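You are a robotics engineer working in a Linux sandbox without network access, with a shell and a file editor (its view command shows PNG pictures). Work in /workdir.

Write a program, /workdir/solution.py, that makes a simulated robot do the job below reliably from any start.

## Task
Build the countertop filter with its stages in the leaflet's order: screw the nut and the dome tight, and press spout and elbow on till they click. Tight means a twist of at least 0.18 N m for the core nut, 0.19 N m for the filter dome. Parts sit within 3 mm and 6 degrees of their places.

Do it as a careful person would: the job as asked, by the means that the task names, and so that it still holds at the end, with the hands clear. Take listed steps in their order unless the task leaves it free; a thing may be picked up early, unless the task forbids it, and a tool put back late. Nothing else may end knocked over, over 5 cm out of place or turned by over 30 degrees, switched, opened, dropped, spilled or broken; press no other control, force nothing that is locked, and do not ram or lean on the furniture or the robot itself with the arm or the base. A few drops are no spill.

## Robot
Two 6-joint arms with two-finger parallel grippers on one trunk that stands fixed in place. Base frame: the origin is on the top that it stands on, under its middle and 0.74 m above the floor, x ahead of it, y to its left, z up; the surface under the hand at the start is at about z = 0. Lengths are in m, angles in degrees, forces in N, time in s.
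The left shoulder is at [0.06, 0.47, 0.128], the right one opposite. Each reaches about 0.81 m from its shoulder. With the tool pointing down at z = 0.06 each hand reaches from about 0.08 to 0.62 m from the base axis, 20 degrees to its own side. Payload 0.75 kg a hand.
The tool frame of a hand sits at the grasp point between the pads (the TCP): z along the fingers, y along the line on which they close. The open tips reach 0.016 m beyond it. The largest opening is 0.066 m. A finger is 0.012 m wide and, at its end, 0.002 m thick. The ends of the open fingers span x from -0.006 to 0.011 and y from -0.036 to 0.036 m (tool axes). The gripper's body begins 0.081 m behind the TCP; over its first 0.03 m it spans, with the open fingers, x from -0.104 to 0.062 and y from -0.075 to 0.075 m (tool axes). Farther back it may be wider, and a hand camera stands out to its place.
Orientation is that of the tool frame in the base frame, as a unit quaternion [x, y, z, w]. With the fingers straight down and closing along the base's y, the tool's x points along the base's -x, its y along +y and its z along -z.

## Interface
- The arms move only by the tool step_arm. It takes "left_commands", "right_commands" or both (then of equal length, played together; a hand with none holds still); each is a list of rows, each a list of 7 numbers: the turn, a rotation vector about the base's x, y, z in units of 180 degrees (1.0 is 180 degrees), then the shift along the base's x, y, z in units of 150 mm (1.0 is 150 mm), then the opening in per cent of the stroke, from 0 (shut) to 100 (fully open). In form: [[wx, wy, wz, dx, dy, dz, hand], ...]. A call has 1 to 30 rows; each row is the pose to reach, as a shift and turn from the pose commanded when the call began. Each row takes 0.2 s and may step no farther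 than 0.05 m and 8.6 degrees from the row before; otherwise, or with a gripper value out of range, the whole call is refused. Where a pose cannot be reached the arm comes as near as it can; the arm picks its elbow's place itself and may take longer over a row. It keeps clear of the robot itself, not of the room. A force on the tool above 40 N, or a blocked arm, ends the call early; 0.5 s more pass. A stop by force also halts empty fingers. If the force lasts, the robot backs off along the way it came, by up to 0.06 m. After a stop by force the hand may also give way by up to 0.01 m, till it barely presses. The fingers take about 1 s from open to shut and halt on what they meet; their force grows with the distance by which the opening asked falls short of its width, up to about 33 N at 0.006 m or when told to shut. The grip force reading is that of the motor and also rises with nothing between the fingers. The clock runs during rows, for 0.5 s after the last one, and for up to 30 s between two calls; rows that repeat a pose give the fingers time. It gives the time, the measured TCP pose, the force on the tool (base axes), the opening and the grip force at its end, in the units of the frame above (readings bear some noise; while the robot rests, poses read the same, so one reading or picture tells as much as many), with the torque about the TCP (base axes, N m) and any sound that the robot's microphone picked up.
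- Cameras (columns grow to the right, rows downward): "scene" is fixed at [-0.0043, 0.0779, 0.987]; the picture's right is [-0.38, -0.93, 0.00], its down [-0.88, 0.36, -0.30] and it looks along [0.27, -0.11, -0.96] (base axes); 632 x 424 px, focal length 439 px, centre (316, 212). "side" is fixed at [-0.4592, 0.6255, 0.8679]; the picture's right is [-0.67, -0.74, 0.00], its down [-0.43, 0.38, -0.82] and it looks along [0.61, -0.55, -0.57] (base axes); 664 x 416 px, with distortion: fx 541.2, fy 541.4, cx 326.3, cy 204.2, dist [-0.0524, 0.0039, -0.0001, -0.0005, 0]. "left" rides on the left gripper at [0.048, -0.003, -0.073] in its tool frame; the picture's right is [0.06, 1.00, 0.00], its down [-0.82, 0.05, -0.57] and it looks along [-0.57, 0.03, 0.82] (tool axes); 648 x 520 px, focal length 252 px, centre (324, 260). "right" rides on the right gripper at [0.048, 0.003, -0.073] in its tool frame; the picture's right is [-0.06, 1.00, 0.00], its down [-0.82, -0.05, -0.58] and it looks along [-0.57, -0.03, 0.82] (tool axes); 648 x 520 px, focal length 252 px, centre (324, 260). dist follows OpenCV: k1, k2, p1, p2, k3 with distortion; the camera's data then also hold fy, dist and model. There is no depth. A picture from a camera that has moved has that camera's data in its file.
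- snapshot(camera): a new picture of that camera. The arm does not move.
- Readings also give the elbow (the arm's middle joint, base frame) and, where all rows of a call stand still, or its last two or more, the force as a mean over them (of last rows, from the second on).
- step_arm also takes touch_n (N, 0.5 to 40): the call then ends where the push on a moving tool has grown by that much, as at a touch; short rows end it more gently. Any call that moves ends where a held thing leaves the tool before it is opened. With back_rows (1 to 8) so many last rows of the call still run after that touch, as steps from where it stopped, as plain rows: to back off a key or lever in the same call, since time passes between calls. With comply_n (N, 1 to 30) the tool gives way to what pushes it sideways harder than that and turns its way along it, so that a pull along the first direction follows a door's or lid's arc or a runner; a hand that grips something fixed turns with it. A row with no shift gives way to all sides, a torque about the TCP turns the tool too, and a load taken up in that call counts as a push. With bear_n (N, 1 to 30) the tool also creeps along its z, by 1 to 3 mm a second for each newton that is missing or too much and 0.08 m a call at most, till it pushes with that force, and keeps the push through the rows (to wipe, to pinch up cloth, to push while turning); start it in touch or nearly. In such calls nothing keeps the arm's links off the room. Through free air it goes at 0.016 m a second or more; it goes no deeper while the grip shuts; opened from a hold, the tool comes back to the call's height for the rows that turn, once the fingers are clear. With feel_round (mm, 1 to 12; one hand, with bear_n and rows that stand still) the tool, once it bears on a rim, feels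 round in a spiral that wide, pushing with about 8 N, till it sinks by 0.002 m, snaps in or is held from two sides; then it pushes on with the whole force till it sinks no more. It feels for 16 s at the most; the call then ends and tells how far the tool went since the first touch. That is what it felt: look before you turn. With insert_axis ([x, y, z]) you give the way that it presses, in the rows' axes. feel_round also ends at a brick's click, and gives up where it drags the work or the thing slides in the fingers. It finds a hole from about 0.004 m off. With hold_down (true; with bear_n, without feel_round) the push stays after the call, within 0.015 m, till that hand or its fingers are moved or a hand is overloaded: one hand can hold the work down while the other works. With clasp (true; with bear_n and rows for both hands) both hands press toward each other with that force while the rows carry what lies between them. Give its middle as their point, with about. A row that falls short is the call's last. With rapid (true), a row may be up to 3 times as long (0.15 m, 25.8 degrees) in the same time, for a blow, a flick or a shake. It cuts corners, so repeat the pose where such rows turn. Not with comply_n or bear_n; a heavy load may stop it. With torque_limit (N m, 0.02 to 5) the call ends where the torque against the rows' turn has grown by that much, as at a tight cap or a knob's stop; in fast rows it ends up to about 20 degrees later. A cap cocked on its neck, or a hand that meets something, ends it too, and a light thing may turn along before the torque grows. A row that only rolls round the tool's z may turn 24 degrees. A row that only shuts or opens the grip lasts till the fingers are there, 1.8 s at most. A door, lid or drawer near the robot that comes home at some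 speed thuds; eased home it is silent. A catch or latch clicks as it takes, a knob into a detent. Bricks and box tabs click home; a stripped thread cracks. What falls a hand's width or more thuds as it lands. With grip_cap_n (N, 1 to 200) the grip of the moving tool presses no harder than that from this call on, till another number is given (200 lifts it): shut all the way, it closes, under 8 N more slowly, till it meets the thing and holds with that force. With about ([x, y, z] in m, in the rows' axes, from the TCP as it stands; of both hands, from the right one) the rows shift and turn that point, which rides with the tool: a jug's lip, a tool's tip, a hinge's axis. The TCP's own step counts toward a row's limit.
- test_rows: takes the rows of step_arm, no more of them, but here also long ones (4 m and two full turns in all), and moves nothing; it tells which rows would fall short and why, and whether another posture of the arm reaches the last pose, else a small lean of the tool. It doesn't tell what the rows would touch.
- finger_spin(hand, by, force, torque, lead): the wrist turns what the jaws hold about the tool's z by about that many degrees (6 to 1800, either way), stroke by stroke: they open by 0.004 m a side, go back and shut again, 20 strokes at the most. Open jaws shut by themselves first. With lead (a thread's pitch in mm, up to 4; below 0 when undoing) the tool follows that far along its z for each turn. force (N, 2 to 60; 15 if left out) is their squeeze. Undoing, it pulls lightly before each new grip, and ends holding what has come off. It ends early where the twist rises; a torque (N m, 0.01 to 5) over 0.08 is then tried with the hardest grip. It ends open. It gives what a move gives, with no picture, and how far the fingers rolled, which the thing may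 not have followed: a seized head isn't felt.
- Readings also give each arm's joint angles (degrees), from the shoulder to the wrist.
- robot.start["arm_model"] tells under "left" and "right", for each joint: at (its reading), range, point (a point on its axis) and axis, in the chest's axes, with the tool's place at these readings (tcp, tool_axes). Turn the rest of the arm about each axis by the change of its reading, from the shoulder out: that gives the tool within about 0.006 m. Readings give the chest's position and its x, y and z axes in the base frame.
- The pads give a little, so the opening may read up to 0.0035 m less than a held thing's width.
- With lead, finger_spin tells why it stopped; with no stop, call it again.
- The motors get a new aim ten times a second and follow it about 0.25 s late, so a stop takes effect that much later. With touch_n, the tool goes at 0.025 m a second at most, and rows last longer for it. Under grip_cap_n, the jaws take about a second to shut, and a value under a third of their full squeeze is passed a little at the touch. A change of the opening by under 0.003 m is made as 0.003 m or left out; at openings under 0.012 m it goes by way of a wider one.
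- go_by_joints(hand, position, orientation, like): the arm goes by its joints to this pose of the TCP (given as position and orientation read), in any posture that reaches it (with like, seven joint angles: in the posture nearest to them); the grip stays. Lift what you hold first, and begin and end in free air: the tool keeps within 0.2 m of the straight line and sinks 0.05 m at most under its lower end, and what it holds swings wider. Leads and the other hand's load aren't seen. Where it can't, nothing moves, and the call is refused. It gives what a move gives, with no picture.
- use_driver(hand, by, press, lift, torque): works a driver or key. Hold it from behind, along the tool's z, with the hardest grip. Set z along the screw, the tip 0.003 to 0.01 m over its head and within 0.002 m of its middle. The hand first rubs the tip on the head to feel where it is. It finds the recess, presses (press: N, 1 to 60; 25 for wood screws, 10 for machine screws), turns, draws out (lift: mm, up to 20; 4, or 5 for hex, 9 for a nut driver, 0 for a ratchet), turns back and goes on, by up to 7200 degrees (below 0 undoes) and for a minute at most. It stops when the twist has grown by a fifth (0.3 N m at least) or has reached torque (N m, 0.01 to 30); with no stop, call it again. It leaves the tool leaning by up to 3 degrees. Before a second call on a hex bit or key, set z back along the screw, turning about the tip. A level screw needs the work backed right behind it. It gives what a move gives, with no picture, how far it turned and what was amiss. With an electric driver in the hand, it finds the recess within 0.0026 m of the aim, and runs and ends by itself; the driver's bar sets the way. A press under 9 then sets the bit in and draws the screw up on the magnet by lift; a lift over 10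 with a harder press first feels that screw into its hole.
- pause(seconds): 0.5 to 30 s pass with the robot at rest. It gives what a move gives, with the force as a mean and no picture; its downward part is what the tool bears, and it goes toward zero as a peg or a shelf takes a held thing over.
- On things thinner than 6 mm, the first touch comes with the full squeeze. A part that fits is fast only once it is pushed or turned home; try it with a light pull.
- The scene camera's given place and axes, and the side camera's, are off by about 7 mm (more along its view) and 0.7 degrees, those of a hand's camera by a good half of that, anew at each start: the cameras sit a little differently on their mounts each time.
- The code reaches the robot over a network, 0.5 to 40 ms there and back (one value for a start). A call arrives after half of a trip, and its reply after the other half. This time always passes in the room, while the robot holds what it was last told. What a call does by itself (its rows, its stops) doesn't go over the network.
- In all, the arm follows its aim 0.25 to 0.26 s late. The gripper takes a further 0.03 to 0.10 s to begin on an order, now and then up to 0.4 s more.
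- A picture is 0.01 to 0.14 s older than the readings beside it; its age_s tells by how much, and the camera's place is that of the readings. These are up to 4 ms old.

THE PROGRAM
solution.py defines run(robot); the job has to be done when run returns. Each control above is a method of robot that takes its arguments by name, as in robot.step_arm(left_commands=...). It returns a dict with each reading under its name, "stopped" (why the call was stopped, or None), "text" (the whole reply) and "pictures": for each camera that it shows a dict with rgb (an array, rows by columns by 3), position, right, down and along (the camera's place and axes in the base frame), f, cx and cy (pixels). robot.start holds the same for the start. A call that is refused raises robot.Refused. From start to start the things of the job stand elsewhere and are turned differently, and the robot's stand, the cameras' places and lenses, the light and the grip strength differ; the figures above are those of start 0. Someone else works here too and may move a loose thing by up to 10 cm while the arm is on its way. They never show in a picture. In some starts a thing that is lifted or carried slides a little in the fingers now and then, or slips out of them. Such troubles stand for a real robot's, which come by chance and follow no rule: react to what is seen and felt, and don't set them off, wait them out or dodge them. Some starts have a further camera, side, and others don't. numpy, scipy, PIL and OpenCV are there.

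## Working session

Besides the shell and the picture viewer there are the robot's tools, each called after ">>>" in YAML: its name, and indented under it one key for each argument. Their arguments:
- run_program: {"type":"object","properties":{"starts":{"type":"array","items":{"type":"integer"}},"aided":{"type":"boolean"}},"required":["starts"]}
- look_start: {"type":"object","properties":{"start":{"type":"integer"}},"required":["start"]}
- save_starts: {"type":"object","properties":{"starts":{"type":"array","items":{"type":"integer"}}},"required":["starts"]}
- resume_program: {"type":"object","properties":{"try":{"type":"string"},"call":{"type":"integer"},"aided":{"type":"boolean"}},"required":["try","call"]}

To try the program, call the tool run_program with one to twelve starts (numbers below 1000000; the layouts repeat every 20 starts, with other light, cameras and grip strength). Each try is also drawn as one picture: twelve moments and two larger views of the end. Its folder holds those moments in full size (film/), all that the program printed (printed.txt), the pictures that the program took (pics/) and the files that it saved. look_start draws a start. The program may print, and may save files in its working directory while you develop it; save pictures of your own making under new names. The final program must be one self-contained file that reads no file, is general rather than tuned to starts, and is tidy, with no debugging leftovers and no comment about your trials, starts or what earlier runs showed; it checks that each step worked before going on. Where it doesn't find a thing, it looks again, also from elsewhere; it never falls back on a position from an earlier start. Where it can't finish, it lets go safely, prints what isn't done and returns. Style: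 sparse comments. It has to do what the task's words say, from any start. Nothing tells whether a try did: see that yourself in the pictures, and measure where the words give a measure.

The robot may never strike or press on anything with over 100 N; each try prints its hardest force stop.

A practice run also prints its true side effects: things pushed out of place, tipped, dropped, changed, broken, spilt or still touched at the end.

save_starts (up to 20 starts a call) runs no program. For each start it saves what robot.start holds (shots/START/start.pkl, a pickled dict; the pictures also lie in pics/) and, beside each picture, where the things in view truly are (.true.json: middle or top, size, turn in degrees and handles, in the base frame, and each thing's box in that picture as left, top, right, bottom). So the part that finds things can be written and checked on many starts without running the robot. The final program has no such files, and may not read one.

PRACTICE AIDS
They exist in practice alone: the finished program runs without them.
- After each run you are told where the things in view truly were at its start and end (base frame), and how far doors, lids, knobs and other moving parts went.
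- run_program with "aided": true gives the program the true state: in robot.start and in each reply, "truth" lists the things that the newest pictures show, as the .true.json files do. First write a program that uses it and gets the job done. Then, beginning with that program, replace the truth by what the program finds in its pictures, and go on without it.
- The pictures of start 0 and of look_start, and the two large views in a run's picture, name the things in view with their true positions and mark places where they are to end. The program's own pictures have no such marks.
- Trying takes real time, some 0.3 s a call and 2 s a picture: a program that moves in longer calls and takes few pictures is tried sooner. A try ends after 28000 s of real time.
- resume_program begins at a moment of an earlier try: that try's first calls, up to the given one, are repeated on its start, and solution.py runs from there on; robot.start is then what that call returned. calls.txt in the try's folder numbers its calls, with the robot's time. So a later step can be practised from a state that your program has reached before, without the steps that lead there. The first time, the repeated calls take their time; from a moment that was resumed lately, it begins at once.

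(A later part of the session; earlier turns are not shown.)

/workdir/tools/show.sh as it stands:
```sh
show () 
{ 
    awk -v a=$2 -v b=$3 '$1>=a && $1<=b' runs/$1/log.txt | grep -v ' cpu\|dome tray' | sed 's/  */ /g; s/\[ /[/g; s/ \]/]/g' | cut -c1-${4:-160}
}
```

>>> run_program:
  starts: [21,22,23,24,26,28,29,31,32,35,37,39]
  aided: true

```text
start 21: the program ran to its end; ended at 1092 s after 710 calls; force stops 0; side effects: none; picture: runs/034_start21/film.png
truly, at the start (base frame, m): filter base middle [0.336, -0.115, 0.082], turned -155.0 degrees; core seal middle [0.285, 0.145, 0.014], turned 90.0 degrees; sediment stage middle [0.335, 0.08, 0.014], turned 90.0 degrees; alloy stage middle [0.245, 0.21, 0.014], turned 90.0 degrees; carbon stage middle [0.405, 0.145, 0.014], turned 90.0 degrees; mineral stage middle [0.245, 0.08, 0.014], turned 90.0 degrees; stone stage middle [0.335, 0.21, 0.014], turned 90.0 degrees; pressure plate middle [0.229, -0.3, 0.016], turned 95.0 degrees; core nut middle [0.236, -0.365, 0.011], turned -85.0 degrees; filter dome middle [0.385, -0.301, 0.086], turned -85.0 degrees; spout middle [0.368, -0.413, 0.075], turned -84.0 degrees; inlet elbow middle [0.277, -0.427, 0.021], turned -85.0 degrees; stage tray middle [0.33, 0.145, 0.007], turned -90.0 degrees; countertop filter leaflet middle [0.587, -0.102, 0.133], turned -91.0 degrees; dome tray middle [0.32, -0.357, 0.016], turned -85.0 degrees; red tea towel middle [0.336, 0.375, 0.022], its own corners [[0.377, 0.357, 0.001], [0.431, 0.288, 0.044], [0.276, 0.351, 0.001], [0.337, 0.492, 0.001]], 21% lying open
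truly, at the end (base frame, m): filter base middle [0.337, -0.115, 0.082], turned -154.0 degrees; core seal middle [0.337, -0.114, 0.04], turned -160.0 degrees; sediment stage middle [0.337, -0.115, 0.052], turned -179.0 degrees; alloy stage middle [0.336, -0.115, 0.072], turned -169.0 degrees; carbon stage middle [0.337, -0.115, 0.092], turned -40.0 degrees; mineral stage middle [0.337, -0.115, 0.112], turned -148.0 degrees; stone stage middle [0.337, -0.115, 0.132], turned -172.0 degrees; pressure plate middle [0.337, -0.115, 0.146], turned 95.0 degrees; core nut middle [0.337, -0.115, 0.157], turned -118.0 degrees; filter dome middle [0.337, -0.115, 0.106], turned -55.0 degrees; spout middle [0.261, -0.1, 0.102], turned -154.0 degrees; inlet elbow middle [0.409, -0.102, 0.047], turned -151.0 degrees; red tea towel middle [0.336, 0.375, 0.022], its own corners [[0.377, 0.357, 0.001], [0.431, 0.288, 0.044], [0.276, 0.351, 0.001], [0.337, 0.492, 0.001]], 21% lying open; dome tray middle [0.32, -0.357, 0.016], turned -85.0 degrees; stage tray middle [0.33, 0.145, 0.007], turned -90.0 degrees

start 22: the program ran to its end; ended at 1080 s after 707 calls; force stops 0; side effects: none; picture: runs/034_start22/film.png
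truly, at the start (base frame, m): filter base middle [0.182, -0.033, 0.082], turned -22.0 degrees; core seal middle [0.235, 0.245, 0.014], turned 90.0 degrees; sediment stage middle [0.285, 0.18, 0.014], turned 90.0 degrees; alloy stage middle [0.195, 0.31, 0.014], turned 90.0 degrees; carbon stage middle [0.355, 0.245, 0.014], turned 90.0 degrees; mineral stage middle [0.195, 0.18, 0.014], turned 90.0 degrees; stone stage middle [0.285, 0.31, 0.014], turned 90.0 degrees; pressure plate middle [0.195, -0.19, 0.016], turned 90.0 degrees; core nut middle [0.195, -0.255, 0.011], turned -90.0 degrees; filter dome middle [0.35, -0.205, 0.086], turned -90.0 degrees; spout middle [0.322, -0.315, 0.075], turned -90.0 degrees; inlet elbow middle [0.23, -0.321, 0.021], turned -90.0 degrees; stage tray middle [0.28, 0.245, 0.007], turned -90.0 degrees; countertop filter leaflet middle [0.546, 0.043, 0.133], turned -90.0 degrees; dome tray middle [0.28, -0.255, 0.016], turned -90.0 degrees; red tea towel middle [0.286, 0.475, 0.022], its own corners [[0.326, 0.457, 0.001], [0.381, 0.388, 0.044], [0.226, 0.451, 0.001], [0.286, 0.592, 0.001]], 21% lying open
truly, at the end (base frame, m): filter base middle [0.18, -0.036, 0.082], turned -19.0 degrees; core seal middle [0.18, -0.035, 0.04], turned -84.0 degrees; sediment stage middle [0.18, -0.036, 0.052], turned -95.0 degrees; alloy stage middle [0.18, -0.036, 0.072], turned -18.0 degrees; carbon stage middle [0.18, -0.036, 0.092], turned -58.0 degrees; mineral stage middle [0.18, -0.036, 0.112], turned -38.0 degrees; stone stage middle [0.18, -0.036, 0.132], turned -68.0 degrees; pressure plate middle [0.18, -0.036, 0.146], turned 102.0 degrees; core nut middle [0.18, -0.036, 0.157], turned -92.0 degrees; filter dome middle [0.18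, -0.036, 0.106], turned -41.0 degrees; spout middle [0.224, -0.099, 0.102], turned -19.0 degrees; inlet elbow middle [0.12, 0.007, 0.047], turned -20.0 degrees; red tea towel middle [0.286, 0.475, 0.022], its own corners [[0.326, 0.457, 0.001], [0.381, 0.388, 0.044], [0.226, 0.451, 0.001], [0.286, 0.592, 0.001]], 21% lying open; dome tray middle [0.278, -0.256, 0.016], turned -90.0 degrees; stage tray middle [0.28, 0.245, 0.007], turned -90.0 degrees

start 23: the program ran to its end; ended at 1112 s after 705 calls; force stops 0; side effects: none; picture: runs/034_start23/film.png
truly, at the start (base frame, m): filter base middle [0.214, 0.047, 0.082], turned -37.0 degrees; core seal middle [0.235, 0.295, 0.014], turned 90.0 degrees; sediment stage middle [0.285, 0.23, 0.014], turned 90.0 degrees; alloy stage middle [0.195, 0.36, 0.014], turned 90.0 degrees; carbon stage middle [0.355, 0.295, 0.014], turned 90.0 degrees; mineral stage middle [0.195, 0.23, 0.014], turned 90.0 degrees; stone stage middle [0.285, 0.36, 0.014], turned 90.0 degrees; pressure plate middle [0.182, -0.144, 0.016], turned 89.0 degrees; core nut middle [0.18, -0.209, 0.011], turned -91.0 degrees; filter dome middle [0.336, -0.161, 0.086], turned -91.0 degrees; spout middle [0.306, -0.271, 0.075], turned -91.0 degrees; inlet elbow middle [0.214, -0.275, 0.021], turned -91.0 degrees; stage tray middle [0.28, 0.295, 0.007], turned -90.0 degrees; red tea towel middle [0.286, 0.525, 0.022], its own corners [[0.327, 0.507, 0.001], [0.381, 0.438, 0.044], [0.226, 0.501, 0.001], [0.287, 0.642, 0.001]], 21% lying open; countertop filter leaflet middle [0.54, 0.104, 0.133], turned -89.0 degrees; dome tray middle [0.265, -0.21, 0.016], turned -91.0 degrees
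truly, at the end (base frame, m): filter base middle [0.211, 0.043, 0.082], turned -35.0 degrees; core seal middle [0.21, 0.042, 0.04], turned 75.0 degrees; sediment stage middle [0.211, 0.043, 0.052], turned 91.0 degrees; alloy stage middle [0.211, 0.043, 0.072], turned 142.0 degrees; carbon stage middle [0.211, 0.043, 0.092], turned -99.0 degrees; mineral stage middle [0.211, 0.042, 0.112], turned -138.0 degrees; stone stage middle [0.212, 0.043, 0.132], turned 161.0 degrees; pressure plate middle [0.211, 0.043, 0.146], turned 89.0 degrees; core nut middle [0.211, 0.043, 0.157], turned -96.0 degrees; filter dome middle [0.211, 0.043, 0.106], turned -66.0 degrees; spout middle [0.235, -0.03, 0.102], turned -35.0 degrees; inlet elbow middle [0.165, 0.1, 0.047], turned -39.0 degrees; red tea towel middle [0.286, 0.525, 0.022], its own corners [[0.327, 0.507, 0.001], [0.381, 0.438, 0.044], [0.226, 0.501, 0.001], [0.287, 0.642, 0.001]], 21% lying open; stage tray middle [0.279, 0.296, 0.007], turned -90.0 degrees; dome tray middle [0.263, -0.211, 0.016], turned -91.0 degrees

start 24: the program ran to its end; ended at 235 s after 104 calls; force stops 1, the hardest at 40 N; side effects: none; picture: runs/034_start24/film.png
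truly, at the start (base frame, m): filter base middle [0.355, -0.042, 0.082], turned 96.0 degrees; core seal middle [0.298, 0.195, 0.014], turned 89.0 degrees; sediment stage middle [0.347, 0.13, 0.014], turned 89.0 degrees; alloy stage middle [0.259, 0.261, 0.014], turned 89.0 degrees; carbon stage middle [0.418, 0.194, 0.014], turned 89.0 degrees; mineral stage middle [0.257, 0.131, 0.014], turned 89.0 degrees; stone stage middle [0.349, 0.26, 0.014], turned 89.0 degrees; pressure plate middle [0.236, -0.239, 0.016], turned 83.0 degrees; core nut middle [0.228, -0.304, 0.011], turned -97.0 degrees; filter dome middle [0.388, -0.273, 0.086], turned -97.0 degrees; spout middle [0.347, -0.379, 0.075], turned -97.0 degrees; inlet elbow middle [0.255, -0.374, 0.021], turned -97.0 degrees; stage tray middle [0.343, 0.195, 0.007], turned -91.0 degrees; countertop filter leaflet middle [0.595, -0.055, 0.133], turned -90.0 degrees; dome tray middle [0.312, -0.314, 0.016], turned -97.0 degrees; red tea towel middle [0.336, 0.425, 0.022], its own corners [[0.376, 0.407, 0.001], [0.431, 0.338, 0.044], [0.276, 0.401, 0.001], [0.336, 0.542, 0.001]], 21% lying open
truly, at the end (base frame, m): filter base middle [0.353, 0.048, 0.088], turned 89.0 degrees; core seal middle [0.3, 0.189, 0.014], turned 66.0 degrees; sediment stage middle [0.343, 0.168, 0.014], turned 89.0 degrees; alloy stage middle [0.289, 0.262, 0.014], turned 87.0 degrees; carbon stage middle [0.42, 0.193, 0.014], turned 89.0 degrees; mineral stage middle [0.256, 0.131, 0.014], turned 89.0 degrees; stone stage middle [0.348, 0.26, 0.014], turned 89.0 degrees; pressure plate middle [0.236, -0.239, 0.016], turned 83.0 degrees; core nut middle [0.228, -0.304, 0.011], turned -97.0 degrees; filter dome middle [0.388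, -0.273, 0.086], turned -97.0 degrees; spout middle [0.347, -0.379, 0.075], turned -97.0 degrees; inlet elbow middle [0.255, -0.374, 0.021], turned -97.0 degrees; red tea towel middle [0.336, 0.425, 0.022], its own corners [[0.376, 0.407, 0.001], [0.431, 0.338, 0.044], [0.276, 0.401, 0.001], [0.336, 0.542, 0.001]], 21% lying open; dome tray middle [0.312, -0.314, 0.016], turned -97.0 degrees; stage tray middle [0.342, 0.195, 0.007], turned -91.0 degrees
Not done: core seal, sediment stage, alloy stage, carbon stage, mineral stage, stone stage, pressure plate, core nut, filter dome, spout, inlet elbow (the core seal is not where it was).

start 26: the program ran to its end; ended at 272 s after 128 calls; force stops 0; side effects: none; picture: runs/034_start26/film.png
truly, at the start (base frame, m): filter base middle [0.306, -0.059, 0.082], turned -97.0 degrees; core seal middle [0.285, 0.195, 0.014], turned 90.0 degrees; sediment stage middle [0.335, 0.13, 0.014], turned 90.0 degrees; alloy stage middle [0.245, 0.26, 0.014], turned 90.0 degrees; carbon stage middle [0.405, 0.195, 0.014], turned 90.0 degrees; mineral stage middle [0.245, 0.13, 0.014], turned 90.0 degrees; stone stage middle [0.335, 0.26, 0.014], turned 90.0 degrees; pressure plate middle [0.23, -0.239, 0.016], turned 94.0 degrees; core nut middle [0.235, -0.304, 0.011], turned -86.0 degrees; filter dome middle [0.385, -0.243, 0.086], turned -86.0 degrees; spout middle [0.366, -0.355, 0.075], turned -86.0 degrees; inlet elbow middle [0.274, -0.367, 0.021], turned -86.0 degrees; stage tray middle [0.33, 0.195, 0.007], turned -90.0 degrees; red tea towel middle [0.336, 0.425, 0.022], its own corners [[0.376, 0.407, 0.001], [0.431, 0.338, 0.044], [0.276, 0.401, 0.001], [0.336, 0.542, 0.001]], 21%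 lying open; dome tray middle [0.319, -0.298, 0.016], turned -86.0 degrees; countertop filter leaflet middle [0.58, -0.047, 0.133], turned -89.0 degrees
truly, at the end (base frame, m): filter base middle [0.306, -0.059, 0.082], turned -97.0 degrees; core seal middle [0.306, -0.059, 0.086], turned -79.0 degrees; sediment stage middle [0.335, 0.13, 0.014], turned 90.0 degrees; alloy stage middle [0.245, 0.26, 0.014], turned 90.0 degrees; carbon stage middle [0.405, 0.195, 0.014], turned 90.0 degrees; mineral stage middle [0.245, 0.13, 0.014], turned 90.0 degrees; stone stage middle [0.335, 0.26, 0.014], turned 90.0 degrees; pressure plate middle [0.23, -0.239, 0.016], turned 94.0 degrees; core nut middle [0.235, -0.304, 0.011], turned -86.0 degrees; filter dome middle [0.385, -0.243, 0.086], turned -86.0 degrees; spout middle [0.366, -0.355, 0.075], turned -86.0 degrees; inlet elbow middle [0.274, -0.367, 0.021], turned -86.0 degrees; red tea towel middle [0.336, 0.425, 0.022], its own corners [[0.376, 0.407, 0.001], [0.431, 0.338, 0.044], [0.276, 0.401, 0.001], [0.336, 0.542, 0.001]], 21% lying open; dome tray middle [0.319, -0.298, 0.016], turned -86.0 degrees; stage tray middle [0.33, 0.195, 0.007], turned -90.0 degrees
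Not done: core seal, sediment stage, alloy stage, carbon stage, mineral stage, stone stage, pressure plate, core nut, filter dome, spout, inlet elbow (the core seal is not to be seen on the base).

start 28: the program ran to its end; ended at 666 s after 347 calls; force stops 0; side effects: none; picture: runs/034_start28/film.png
truly, at the start (base frame, m): filter base middle [0.226, -0.062, 0.082], turned 5.0 degrees; core seal middle [0.285, 0.195, 0.014], turned 90.0 degrees; sediment stage middle [0.335, 0.13, 0.014], turned 90.0 degrees; alloy stage middle [0.245, 0.26, 0.014], turned 90.0 degrees; carbon stage middle [0.405, 0.195, 0.014], turned 90.0 degrees; mineral stage middle [0.245, 0.13, 0.014], turned 90.0 degrees; stone stage middle [0.335, 0.26, 0.014], turned 90.0 degrees; pressure plate middle [0.232, -0.238, 0.016], turned 87.0 degrees; core nut middle [0.229, -0.303, 0.011], turned -93.0 degrees; filter dome middle [0.386, -0.261, 0.086], turned -93.0 degrees; spout middle [0.353, -0.369, 0.075], turned -92.0 degrees; inlet elbow middle [0.261, -0.371, 0.021], turned -93.0 degrees; stage tray middle [0.33, 0.195, 0.007], turned -90.0 degrees; dome tray middle [0.314, -0.307, 0.016], turned -93.0 degrees; countertop filter leaflet middle [0.595, -0.055, 0.133], turned -90.0 degrees; red tea towel middle [0.336, 0.425, 0.022], its own corners [[0.377, 0.407, 0.001], [0.431, 0.338, 0.044], [0.276, 0.401, 0.001], [0.337, 0.542, 0.001]], 21% lying open
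truly, at the end (base frame, m): filter base middle [0.226, -0.062, 0.082], turned 5.0 degrees; core seal middle [0.227, -0.062, 0.04], turned -18.0 degrees; sediment stage middle [0.227, -0.062, 0.052], turned -49.0 degrees; alloy stage middle [0.227, -0.062, 0.072], turned -40.0 degrees; carbon stage middle [0.418, 0.184, 0.014], turned 98.0 degrees; mineral stage middle [0.226, -0.062, 0.092], turned -40.0 degrees; stone stage middle [0.226, -0.063, 0.112], turned -57.0 degrees; pressure plate middle [0.232, -0.238, 0.016], turned 87.0 degrees; core nut middle [0.229, -0.303, 0.011], turned -93.0 degrees; filter dome middle [0.386, -0.261, 0.086], turned -93.0 degrees; spout middle [0.353, -0.369, 0.075], turned -92.0 degrees; inlet elbow middle [0.261, -0.371, 0.021], turned -93.0 degrees; red tea towel middle [0.336, 0.425, 0.022], its own corners [[0.377, 0.407, 0.001], [0.431, 0.338, 0.044], [0.276, 0.401, 0.001], [0.337, 0.542, 0.001]], 21% lying open; dome tray middle [0.314, -0.307, 0.016], turned -93.0 degrees; stage tray middle [0.33, 0.195, 0.007], turned -90.0 degrees
Not done: pressure plate, core nut, filter dome, spout, inlet elbow (the right camera does not show the base where it should be).

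start 29: the program ran to its end; ended at 1455 s after 832 calls; force stops 0; side effects: none; picture: runs/034_start29/film.png
truly, at the start (base frame, m): filter base middle [0.3, -0.057, 0.082], turned 130.0 degrees; core seal middle [0.298, 0.198, 0.014], turned 91.0 degrees; sediment stage middle [0.35, 0.134, 0.014], turned 91.0 degrees; alloy stage middle [0.257, 0.262, 0.014], turned 91.0 degrees; carbon stage middle [0.418, 0.2, 0.014], turned 91.0 degrees; mineral stage middle [0.26, 0.132, 0.014], turned 91.0 degrees; stone stage middle [0.347, 0.264, 0.014], turned 91.0 degrees; pressure plate middle [0.244, -0.247, 0.016], turned 91.0 degrees; core nut middle [0.245, -0.312, 0.011], turned -89.0 degrees; filter dome middle [0.399, -0.259, 0.086], turned -89.0 degrees; spout middle [0.373, -0.37, 0.075], turned -89.0 degrees; inlet elbow middle [0.281, -0.377, 0.021], turned -89.0 degrees; stage tray middle [0.343, 0.199, 0.007], turned -89.0 degrees; dome tray middle [0.33, -0.31, 0.016], turned -89.0 degrees; countertop filter leaflet middle [0.595, -0.055, 0.133], turned -90.0 degrees; red tea towel middle [0.336, 0.425, 0.022], its own corners [[0.376, 0.407, 0.001], [0.431, 0.338, 0.044], [0.276, 0.401, 0.001], [0.336, 0.542, 0.001]], 21% lying open
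truly, at the end (base frame, m): filter base middle [0.3, -0.058, 0.082], turned 131.0 degrees; core seal middle [0.3, -0.057, 0.04], turned -172.0 degrees; sediment stage middle [0.299, -0.058, 0.052], turned -178.0 degrees; alloy stage middle [0.299, -0.057, 0.072], turned -168.0 degrees; carbon stage middle [0.299, -0.058, 0.092], turned -58.0 degrees; mineral stage middle [0.299, -0.058, 0.112], turned -148.0 degrees; stone stage middle [0.3, -0.057, 0.132], turned -178.0 degrees; pressure plate middle [0.3, -0.057, 0.146], turned 103.0 degrees; core nut middle [0.3, -0.058, 0.157], turned -89.0 degrees; filter dome middle [0.3, -0.058, 0.106], turned -51.0 degrees; spout middle [0.293, 0.019, 0.102], turned 131.0 degrees; inlet elbow middle [0.263, -0.364, 0.014], turned -139.0 degrees; red tea towel middle [0.336, 0.425, 0.022], its own corners [[0.376, 0.407, 0.001], [0.431, 0.338, 0.044], [0.276, 0.401, 0.001], [0.336, 0.542, 0.001]], 21% lying open; dome tray middle [0.33, -0.312, 0.016], turned -89.0 degrees; stage tray middle [0.343, 0.199, 0.007], turned -89.0 degrees
Not done: inlet elbow (the inlet elbow is not where it was).

start 31: the program ran to its end; ended at 1048 s after 668 calls; force stops 0; side effects: none; picture: runs/034_start31/film.png
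truly, at the start (base frame, m): filter base middle [0.312, -0.046, 0.082], turned 148.0 degrees; core seal middle [0.285, 0.195, 0.014], turned 90.0 degrees; sediment stage middle [0.335, 0.13, 0.014], turned 90.0 degrees; alloy stage middle [0.245, 0.26, 0.014], turned 90.0 degrees; carbon stage middle [0.405, 0.195, 0.014], turned 90.0 degrees; mineral stage middle [0.245, 0.13, 0.014], turned 90.0 degrees; stone stage middle [0.335, 0.26, 0.014], turned 90.0 degrees; pressure plate middle [0.213, -0.239, 0.016], turned 95.0 degrees; core nut middle [0.219, -0.303, 0.011], turned -85.0 degrees; filter dome middle [0.369, -0.24, 0.086], turned -85.0 degrees; spout middle [0.351, -0.352, 0.075], turned -85.0 degrees; inlet elbow middle [0.26, -0.366, 0.021], turned -85.0 degrees; stage tray middle [0.33, 0.195, 0.007], turned -90.0 degrees; countertop filter leaflet middle [0.583, -0.032, 0.133], turned -88.0 degrees; dome tray middle [0.304, -0.296, 0.016], turned -85.0 degrees; red tea towel middle [0.336, 0.425, 0.022], its own corners [[0.376, 0.407, 0.001], [0.431, 0.338, 0.044], [0.276, 0.401, 0.001], [0.336, 0.542, 0.001]], 21% lying open
truly, at the end (base frame, m): filter base middle [0.308, -0.034, 0.082], turned 135.0 degrees; core seal middle [0.308, -0.035, 0.04], turned 160.0 degrees; sediment stage middle [0.309, -0.035, 0.052], turned 168.0 degrees; alloy stage middle [0.308, -0.034, 0.072], turned 168.0 degrees; carbon stage middle [0.308, -0.034, 0.092], turned -82.0 degrees; mineral stage middle [0.308, -0.034, 0.112], turned -170.0 degrees; stone stage middle [0.308, -0.034, 0.132], turned 177.0 degrees; pressure plate middle [0.308, -0.034, 0.146], turned 84.0 degrees; core nut middle [0.308, -0.034, 0.157], turned -108.0 degrees; filter dome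 middle [0.308, -0.034, 0.106], turned -78.0 degrees; spout middle [0.296, 0.041, 0.102], turned 135.0 degrees; inlet elbow middle [0.344, -0.099, 0.047], turned 134.0 degrees; red tea towel middle [0.336, 0.425, 0.022], its own corners [[0.376, 0.407, 0.001], [0.431, 0.338, 0.044], [0.276, 0.401, 0.001], [0.336, 0.542, 0.001]], 21% lying open; dome tray middle [0.302, -0.296, 0.016], turned -85.0 degrees; stage tray middle [0.331, 0.195, 0.007], turned -90.0 degrees

start 32: the program ran to its end; ended at 309 s after 145 calls; force stops 0; side effects: cf base is still touched; picture: runs/034_start32/film.png
truly, at the start (base frame, m): filter base middle [0.256, -0.006, 0.082], turned -46.0 degrees; core seal middle [0.293, 0.247, 0.014], turned 87.0 degrees; sediment stage middle [0.34, 0.179, 0.014], turned 87.0 degrees; alloy stage middle [0.257, 0.314, 0.014], turned 87.0 degrees; carbon stage middle [0.413, 0.24, 0.014], turned 87.0 degrees; mineral stage middle [0.25, 0.184, 0.014], turned 87.0 degrees; stone stage middle [0.347, 0.309, 0.014], turned 87.0 degrees; pressure plate middle [0.232, -0.198, 0.016], turned 90.0 degrees; core nut middle [0.232, -0.263, 0.011], turned -90.0 degrees; filter dome middle [0.387, -0.214, 0.086], turned -90.0 degrees; spout middle [0.358, -0.324, 0.075], turned -90.0 degrees; inlet elbow middle [0.266, -0.329, 0.021], turned -90.0 degrees; countertop filter leaflet middle [0.595, -0.005, 0.133], turned -90.0 degrees; dome tray middle [0.317, -0.264, 0.016], turned -90.0 degrees; stage tray middle [0.338, 0.244, 0.007], turned -93.0 degrees; red tea towel middle [0.336, 0.475, 0.022], its own corners [[0.376, 0.457, 0.001], [0.431, 0.388, 0.044], [0.276, 0.451, 0.001], [0.336, 0.592, 0.001]], 21% lying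 open
truly, at the end (base frame, m): filter base middle [0.229, -0.049, 0.082], turned -18.0 degrees; core seal middle [0.3, 0.255, 0.014], turned 93.0 degrees; sediment stage middle [0.352, 0.173, 0.014], turned 87.0 degrees; alloy stage middle [0.257, 0.314, 0.014], turned 87.0 degrees; carbon stage middle [0.413, 0.24, 0.014], turned 87.0 degrees; mineral stage middle [0.25, 0.185, 0.014], turned 87.0 degrees; stone stage middle [0.347, 0.309, 0.014], turned 87.0 degrees; pressure plate middle [0.232, -0.198, 0.016], turned 90.0 degrees; core nut middle [0.232, -0.263, 0.011], turned -90.0 degrees; filter dome middle [0.387, -0.214, 0.086], turned -90.0 degrees; spout middle [0.358, -0.324, 0.075], turned -90.0 degrees; inlet elbow middle [0.266, -0.329, 0.021], turned -90.0 degrees; stage tray middle [0.338, 0.245, 0.007], turned -93.0 degrees; countertop filter leaflet middle [0.595, -0.005, 0.133], turned -90.0 degrees; red tea towel middle [0.336, 0.475, 0.022], its own corners [[0.376, 0.457, 0.001], [0.431, 0.388, 0.044], [0.276, 0.451, 0.001], [0.336, 0.592, 0.001]], 21% lying open; dome tray middle [0.317, -0.264, 0.016], turned -90.0 degrees
Not done: core seal, sediment stage, alloy stage, carbon stage, mineral stage, stone stage, pressure plate, core nut, filter dome, spout, inlet elbow (the left arm was stopped: stopped in row 5 (left hand): the arm was blocked (hand on something outside); the commanded pose is now the measured one).
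While taking the hands away: the left arm did not get there: no clear way.
While taking the hands away: the left arm did not get there: no clear way.

start 35: the program ran to its end; ended at 1280 s after 871 calls; force stops 0; side effects: none; picture: runs/034_start35/film.png
truly, at the start (base frame, m): filter base middle [0.291, -0.082, 0.082], turned 159.0 degrees; core seal middle [0.292, 0.173, 0.014], turned 94.0 degrees; sediment stage middle [0.347, 0.112, 0.014], turned 94.0 degrees; alloy stage middle [0.248, 0.235, 0.014], turned 94.0 degrees; carbon stage middle [0.412, 0.182, 0.014], turned 94.0 degrees; mineral stage middle [0.257, 0.106, 0.014], turned 94.0 degrees; stone stage middle [0.338, 0.242, 0.014], turned 94.0 degrees; pressure plate middle [0.215, -0.242, 0.016], turned 90.0 degrees; core nut middle [0.215, -0.307, 0.011], turned -90.0 degrees; filter dome middle [0.37, -0.257, 0.086], turned -90.0 degrees; spout middle [0.342, -0.367, 0.075], turned -90.0 degrees; inlet elbow middle [0.25, -0.373, 0.021], turned -90.0 degrees; stage tray middle [0.337, 0.176, 0.007], turned -86.0 degrees; countertop filter leaflet middle [0.595, -0.055, 0.133], turned -90.0 degrees; dome tray middle [0.3, -0.307, 0.016], turned -90.0 degrees; red tea towel middle [0.336, 0.425, 0.022], its own corners [[0.376, 0.407, 0.001], [0.431, 0.338, 0.044], [0.276, 0.401, 0.001], [0.336, 0.542, 0.001]], 21% lying open
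truly, at the end (base frame, m): filter base middle [0.29, -0.084, 0.082], turned 161.0 degrees; core seal middle [0.289, -0.083, 0.04], turned -24.0 degrees; sediment stage middle [0.29, -0.083, 0.052], turned -23.0 degrees; alloy stage middle [0.29, -0.083, 0.072], turned -40.0 degrees; carbon stage middle [0.29, -0.083, 0.092], turned -44.0 degrees; mineral stage middle [0.29, -0.084, 0.112], turned -35.0 degrees; stone stage middle [0.29, -0.084, 0.132], turned -54.0 degrees; pressure plate middle [0.289, -0.084, 0.146], turned 92.0 degrees; core nut middle [0.29, -0.084, 0.157], turned -90.0 degrees; filter dome middle [0.29, -0.084, 0.106], turned -56.0 degrees; spout middle [0.246, -0.02, 0.102], turned 161.0 degrees; inlet elbow middle [0.35, -0.126, 0.047], turned 160.0 degrees; red tea towel middle [0.336, 0.425, 0.022], its own corners [[0.376, 0.407, 0.001], [0.431, 0.338, 0.044], [0.276, 0.401, 0.001], [0.336, 0.542, 0.001]], 21% lying open; dome tray middle [0.3, -0.307, 0.016], turned -90.0 degrees; stage tray middle [0.337, 0.177, 0.007], turned -86.0 degrees

start 37: the program ran to its end; ended at 1154 s after 786 calls; force stops 0; side effects: none; picture: runs/034_start37/film.png
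truly, at the start (base frame, m): filter base middle [0.339, -0.041, 0.082], turned 165.0 degrees; core seal middle [0.287, 0.175, 0.014], turned 89.0 degrees; sediment stage middle [0.335, 0.109, 0.014], turned 89.0 degrees; alloy stage middle [0.248, 0.241, 0.014], turned 89.0 degrees; carbon stage middle [0.407, 0.172, 0.014], turned 89.0 degrees; mineral stage middle [0.245, 0.111, 0.014], turned 89.0 degrees; stone stage middle [0.338, 0.239, 0.014], turned 89.0 degrees; pressure plate middle [0.245, -0.24, 0.016], turned 90.0 degrees; core nut middle [0.245, -0.305, 0.011], turned -90.0 degrees; filter dome middle [0.4, -0.255, 0.086], turned -90.0 degrees; spout middle [0.372, -0.365, 0.075], turned -90.0 degrees; inlet elbow middle [0.28, -0.371, 0.021], turned -90.0 degrees; stage tray middle [0.332, 0.174, 0.007], turned -91.0 degrees; dome tray middle [0.33, -0.305, 0.016], turned -90.0 degrees; countertop filter leaflet middle [0.589, 0.012, 0.133], turned -91.0 degrees; red tea towel middle [0.336, 0.425, 0.022], its own corners [[0.376, 0.407, 0.001], [0.431, 0.338, 0.044], [0.276, 0.401, 0.001], [0.336, 0.542, 0.001]], 21% lying open
truly, at the end (base frame, m): filter base middle [0.335, -0.035, 0.082], turned 160.0 degrees; core seal middle [0.335, -0.036, 0.04], turned 174.0 degrees; sediment stage middle [0.335, -0.036, 0.052], turned -177.0 degrees; alloy stage middle [0.335, -0.035, 0.072], turned -169.0 degrees; carbon stage middle [0.335, -0.036, 0.092], turned -47.0 degrees; mineral stage middle [0.335, -0.036, 0.112], turned -145.0 degrees; stone stage middle [0.335, -0.035, 0.132], turned -167.0 degrees; pressure plate middle [0.335, -0.035, 0.146], turned 99.0 degrees; core nut middle [0.335, -0.035, 0.157], turned -77.0 degrees; filter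 dome middle [0.335, -0.035, 0.106], turned -61.0 degrees; spout middle [0.293, 0.029, 0.102], turned 160.0 degrees; inlet elbow middle [0.395, -0.079, 0.047], turned 160.0 degrees; red tea towel middle [0.336, 0.425, 0.022], its own corners [[0.376, 0.407, 0.001], [0.431, 0.338, 0.044], [0.276, 0.401, 0.001], [0.336, 0.542, 0.001]], 21% lying open; dome tray middle [0.329, -0.305, 0.016], turned -90.0 degrees; stage tray middle [0.332, 0.175, 0.007], turned -91.0 degrees

start 39: the program ran to its end; ended at 1392 s after 902 calls; force stops 0; side effects: none; picture: runs/034_start39/film.png
truly, at the start (base frame, m): filter base middle [0.307, -0.066, 0.082], turned -154.0 degrees; core seal middle [0.285, 0.195, 0.014], turned 90.0 degrees; sediment stage middle [0.335, 0.13, 0.014], turned 90.0 degrees; alloy stage middle [0.245, 0.26, 0.014], turned 90.0 degrees; carbon stage middle [0.405, 0.195, 0.014], turned 90.0 degrees; mineral stage middle [0.245, 0.13, 0.014], turned 90.0 degrees; stone stage middle [0.335, 0.26, 0.014], turned 90.0 degrees; pressure plate middle [0.233, -0.247, 0.016], turned 89.0 degrees; core nut middle [0.232, -0.312, 0.011], turned -91.0 degrees; filter dome middle [0.388, -0.264, 0.086], turned -91.0 degrees; spout middle [0.358, -0.374, 0.075], turned -91.0 degrees; inlet elbow middle [0.266, -0.378, 0.021], turned -91.0 degrees; stage tray middle [0.33, 0.195, 0.007], turned -90.0 degrees; countertop filter leaflet middle [0.573, -0.159, 0.133], turned -92.0 degrees; dome tray middle [0.317, -0.313, 0.016], turned -91.0 degrees; red tea towel middle [0.336, 0.425, 0.022], its own corners [[0.376, 0.407, 0.001], [0.431, 0.338, 0.044], [0.276, 0.401, 0.001], [0.336, 0.542, 0.001]], 21% lying open
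truly, at the end (base frame, m): filter base middle [0.305, -0.063, 0.082], turned -157.0 degrees; core seal middle [0.305, -0.064, 0.04], turned 177.0 degrees; sediment stage middle [0.305, -0.063, 0.052], turned -172.0 degrees; alloy stage middle [0.305, -0.063, 0.072], turned -175.0 degrees; carbon stage middle [0.305, -0.063, 0.092], turned -67.0 degrees; mineral stage middle [0.305, -0.063, 0.112], turned -154.0 degrees; stone stage middle [0.304, -0.063, 0.132], turned -176.0 degrees; pressure plate middle [0.304, -0.063, 0.146], turned 97.0 degrees; core nut middle [0.305, -0.063, 0.157], turned -102.0 degrees; filter dome middle [0.305, -0.063, 0.106], turned -46.0 degrees; spout middle [0.228, -0.046, 0.102], turned -154.0 degrees; inlet elbow middle [0.378, -0.054, 0.047], turned -157.0 degrees; red tea towel middle [0.336, 0.425, 0.022], its own corners [[0.376, 0.407, 0.001], [0.431, 0.338, 0.044], [0.276, 0.401, 0.001], [0.336, 0.542, 0.001]], 21% lying open; dome tray middle [0.316, -0.314, 0.016], turned -91.0 degrees; stage tray middle [0.33, 0.195, 0.007], turned -90.0 degrees
```

```bash
cd /workdir; . tools/show.sh; grep TROUBLE runs/034_*/log.txt | sed 's/runs.034_//; s/log.txt//' | cut -c1-150; show 034_start24 0 60 150 | grep -v 'spot\|stage \[\|calibrated'
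```

```text
start21/:494 730.2 TROUBLE the filter dome is held up above its seat
start21/:657 988.1 TROUBLE the base is not where it was
start23/:428 655.0 TROUBLE the fingers did not close on the core nut
start23/:683 1057.2 TROUBLE the right arm did not get there: stopped in row 8 (right hand): the arm was blocked (upper arm on something outside); the 
start24/: 42  82.5 TROUBLE the seal does not go onto the core
start24/: 46  89.7 TROUBLE the left arm did not get there: stopped in row 8 (left hand): the force on the tool passed its limit at 40 N (the readings 
start24/: 67 135.4 TROUBLE the core seal is not where it was
start24/: 83 179.6 TROUBLE the core seal is not where it was
start24/: 99 225.0 TROUBLE the core seal is not where it was
start26/: 93 143.5 TROUBLE the core seal is not to be seen on the base
start26/:101 172.9 TROUBLE the core seal is not to be seen on the base
start26/:109 204.0 TROUBLE the core seal is not to be seen on the base
start26/:117 234.1 TROUBLE the core seal is not to be seen on the base
start26/:125 262.5 TROUBLE the core seal is not to be seen on the base
start28/:163 251.8 TROUBLE the left arm did not get there: stopped in row 4 (left hand): the held thing left the tool; the commanded pose is now the m
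start28/:173 280.9 TROUBLE the carbon stage is not to be seen on the base
start28/:183 311.8 TROUBLE the carbon stage is not to be seen on the base
start28/:268 475.4 TROUBLE the right camera does not show the base where it should be
start28/:287 521.4 TROUBLE the right camera does not show the base where it should be
start28/:306 567.9 TROUBLE the right camera does not show the base where it should be
start28/:325 612.5 TROUBLE the right camera does not show the base where it should be
start28/:344 658.1 TROUBLE the right camera does not show the base where it should be
start29/:275 449.9 TROUBLE the spout is not to be seen
start29/:591 919.0 TROUBLE the fingers did not close on the spout
start29/:653 1053.7 TROUBLE the fingers did not close on the spout
start29/:723 1196.6 TROUBLE the inlet elbow is not on its nipple
start29/:772 1288.5 TROUBLE the inlet elbow is held up above its seat
start29/:795 1338.4 TROUBLE the inlet elbow is not where it was
start29/:811 1393.1 TROUBLE the inlet elbow is not where it was
start29/:827 1446.3 TROUBLE the inlet elbow is not where it was
start31/:166 269.0 TROUBLE the mineral stage is not where it was
start31/:506 779.7 TROUBLE the base is not where it was
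start32/: 90 126.8 TROUBLE the seal does not go onto the core
start32/:118 177.8 TROUBLE the seal does not go onto the core
start32/:132 205.9 TROUBLE the left arm did not get there: no clear way
start32/:136 240.4 TROUBLE the left arm did not get there: no clear way
start32/:139 273.6 TROUBLE the left arm was stopped: stopped in row 5 (left hand): the arm was blocked (hand on something outside); the commanded pose
start35/:579 818.0 TROUBLE the filter dome is held up above its seat
start35/:643 908.9 TROUBLE the filter dome is held up above its seat
start35/:830 1196.7 TROUBLE the inlet elbow is not on its nipple
start37/:372 556.8 TROUBLE the core nut is held up above its seat
start39/:512 774.2 TROUBLE the filter dome is held up above its seat
start39/:575 863.9 TROUBLE the filter dome is held up above its seat
start39/:796 1200.2 TROUBLE the right arm did not get there: right hand out of reach, approached as far as the arm can
start39/:841 1274.2 TROUBLE the inlet elbow is held up above its seat
 0 0.0 travel left [199.9 460. 288.] margin 49.5 [164.62 74.46] 14
 1 3.7 travel right [199.9 -460. 288.] margin 25.0 [135.79 50.] 18
 3 8.0 base [353.94 -36.21 0.] 96.15 [0.81]
 3 8.0 filter dome [389. -268.] 0.49
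 3 8.0 inlet elbow [254. -364.] 0.28
 3 8.0 core seal [293. 203.] 0.81
 3 8.0 core nut [227. -301.] 0.74
 3 8.0 pressure plate [236. -235.] 0.58
 4 8.0 mount q 0.98 n 84 c 1.00 [-1.46 -1.47 88.09] tilt [-0.31 -32.87] yaw -85.5 [1.5 0.79 -0.3]
 4 8.0 travel left [313. 26.83 247.97] margin 50.0 [75.05 97.12] 21
 6 25.6 base q 0.95 n 219 c 0.37 [367.71 -49.49 3.67] tilt [-3.56 -0.03] yaw 94.0
 6 25.6 travel left [329.74 22.6 230.96] margin 42.1 [102.97 67.07] 11
 8 29.3 base q 0.95 n 240 c 0.41 [354.23 -36.92 -0.08] tilt [-0.03 0.15] yaw 94.8
 8 29.3 travel left [314.76 7.4 232.47] margin 42.4 [67.4 67.54] 20
 10 34.7 base q 0.97 n 243 c 0.43 [353.56 -35.52 0.45] tilt [0.36 -0.26] yaw 94.3
 10 34.7 travel left [261.06 -12.34 183.75] margin 36.2 [67.08 69.6] 9
 12 38.1 base q 0.90 n 241 c 0.49 [354.15 -36.43 0.3] tilt [0.06 -0.16] yaw 94.8
 12 38.1 travel left [373.72 56.05 184.71] margin 39.3 [68.77 76.94] 12
 14 42.0 base q 0.95 n 225 c 0.31 [353.81 -36.27 -0.35] tilt [-0.09 0.09] yaw 94.7
 14 42.0 travel left [312.45 31.16 147.98] margin 36.1 [78.56 68.22] 8
 16 45.1 base q 0.91 n 235 c 0.41 [353.75 -35.66 0.15] tilt [0.01 -0.07] yaw 94.8
 16 45.1 travel left [313.75 27.79 183.82] margin 39.7 [66.68 67.03] 3
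 18 47.2 base q 0.93 n 230 c 0.44 [353.84 -36.21 -0.02] tilt [-0.02 0.05] yaw 94.8
 18 47.2 ===== core seal
 18 47.2 travel left [253.08 244.16 196.61] margin 41.6 [66.56 108.23] 9
 20 50.7 plan core seal [0 19] 0.00 5.24
 20 50.7 travel left [302.71 203.2 48.24] margin 4.0 [109.42 19.94] 21
 22 57.7 core seal q 0.99 n 73 c 0.66 [300.57 202.71 12.12] tilt [-0.02 0.18] yaw 0.0 moved [1.38 0.13 -0.49]
 22 57.7 settle 0 [0.36 -0.52 -1.95] [-0.21 0.07 -0.31]
 22 57.7 lower 15.95 push -8.1 [0.36 -0.52] [-0.21 0.07 -0.31] [-7.4 3.7 0.4] 59.90
 23 59.4 lower 9.52 push 2.0 [-0.05 -0.66] [0.08 -0.01 0.3] [0.5 -0.9 2.9] 59.90
 24 60.7 lower 1.28 push -0.2 [0.11 -0.8] [-0.09 -0.01 0.17] [0.8 -0.6 3.9] 59.90
 25 61.6 lower -1.00 push -1.5 [0.17 -0.67] [-0.12 -0.16 0.05] [-1.1 2.2 2.8] 59.90
 25 61.6 settle 0 [0.17 -0.67 1.] [-0.12 -0.16 0.05]
 26 62.7 gripped 35.90 32.80
 27 64.0 travel left [352.54 -13.62 190.76] margin 4.0 [32.08 15.] 20
 29 68.9 held q 0.96 n 76 c 0.46 [-0.86 -1.04 0.15] tilt [-0.21 0.] yaw -0.0 turned [-0. -0.21 -0.01]
 29 68.9 base q 0.93 n 134 c 0.29 [353.89 -36.39 -0.26] tilt [0.08 0.06] yaw 94.7 moved [-0.05 -0.18 -0.27]
 29 68.9 misplaced [17.58 183.05 0.61]
 31 71.5 settle 2 [-0.78 0. 0.67] [-0.34 -0.37 -0.11]
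 32 71.5 held q 0.95 n 76 c 0.50 [-0.08 -0.01 0.14] tilt [-0.07 0.01] yaw 0.0 turned [-0.01 -0.07 0.01]
 32 71.5 base q 0.89 n 119 c 0.26 [353.86 -36.29 -0.18] tilt [-0.09 0.01] yaw 94.8 moved [-0.04 0.09 0.08]
 32 71.5 misplaced [0.97 169.42 0.32]
 32 71.5 ===== core seal above
 34 74.2 settle 2 [0.1 0.16 0.55] [-0.05 -0.06 -0.37]
 35 74.2 held q 0.87 n 76 c 0.39 [0.04 0.02 -0.01] tilt [-0.03 -0.08] yaw -0.1 turned [0.08 -0.03 -0.06]
 35 74.2 base q 0.91 n 123 c 0.25 [353.95 -36.57 -0.06] tilt [-0.09 -0.01] yaw 94.8 moved [0.09 -0.27 0.12]
 35 74.2 misplaced [0.06 152.56 0.16]
 35 74.2 lower 18.56 push -0.2 [-0.05 0.05] [-0.01 -0.16 -0.35] [1.1 -1.1 3.3] 35.90
 36 76.2 lower 13.44 push 0.8 [0.2 0.45] [-0.09 -0.18 -0.22] [-1.6 3.4 5.5] 35.90
 37 77.5 lower 12.84 push 2.4 [0.12 0.5] [0.59 -0.05 0.15] [0.4 1.6 11.7] 35.50
 38 78.8 lower 12.36 push 2.5 [0.29 0.68] [0.6 0.28 0.1] [1. 1.9 12.6] 35.50
 39 80.0 lower 11.40 push 4.3 [0.6 1.25] [0.4 0.14 -0.29] [-3.8 8.1 11.4] 35.20
 40 81.4 lower 9.02 push 5.9 [0.67 1.65] [0.41 0.25 0.01] [-2.8 4.7 18.3] 34.80
 41 82.5 lower 8.54 push 10.4 [0.46 1.46] [0.44 0.28 0.08] [-3.5 5.4 18.6] 34.40
 42 82.5 (wide search, near had 0.58)
 42 82.5 held q 0.82 n 55 c 0.25 [-1.04 -0.34 -0.43] tilt [25.84 4.29] yaw 2.1 turned [-3.77 26.94 2.85]
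 42 82.5 base q 0.89 n 134 c 0.28 [353.63 -36.45 -0.4] tilt [0.11 -0.05] yaw 94.7 moved [-0.32 0.12 -0.33]
 42 82.5 misplaced [1.17 144.27 26.87]
 42 82.5 TROUBLE the seal does not go onto the core
 45 87.5 travel left [199.9 460. 288.] margin 2.1 [4.66 67.99] 25
 46 89.7 >> step_arm ['stopped in row 8 (left hand): the force on the tool passed its limit at 40 N (the readings are from after the stop); the comman
 46 89.7 TROUBLE the left arm did not get there: stopped in row 8 (left hand): the force on the tool passed its limit at 40 N (the readings are from a
 48 91.5 travel left [307.61 203.01 59.82] margin 4.0 [64.64 -10.87] 24
 55 102.8 settle 5 [0.25 1. 1.88] [0.55 -0.1 0.14]
 55 102.8 lower 32.12 push 1.1 [0.25 1.] [0.55 -0.1 0.14] [-0.6 0.8 2.] 34.40
 56 104.2 lower 26.76 push 3.4 [2.03 0.63] [0.27 0.29 0.39] [-0.9 0.5 5.9] 34.40
 57 105.5 lower 25.96 push 11.5 [0.15 1.4] [0.26 0.38 0.4] [-8.4 4.2 15.1] 34.40
 60 109.2 travel left [199.9 460. 288.] margin 4.0 [-49.33 74.3] 30
```

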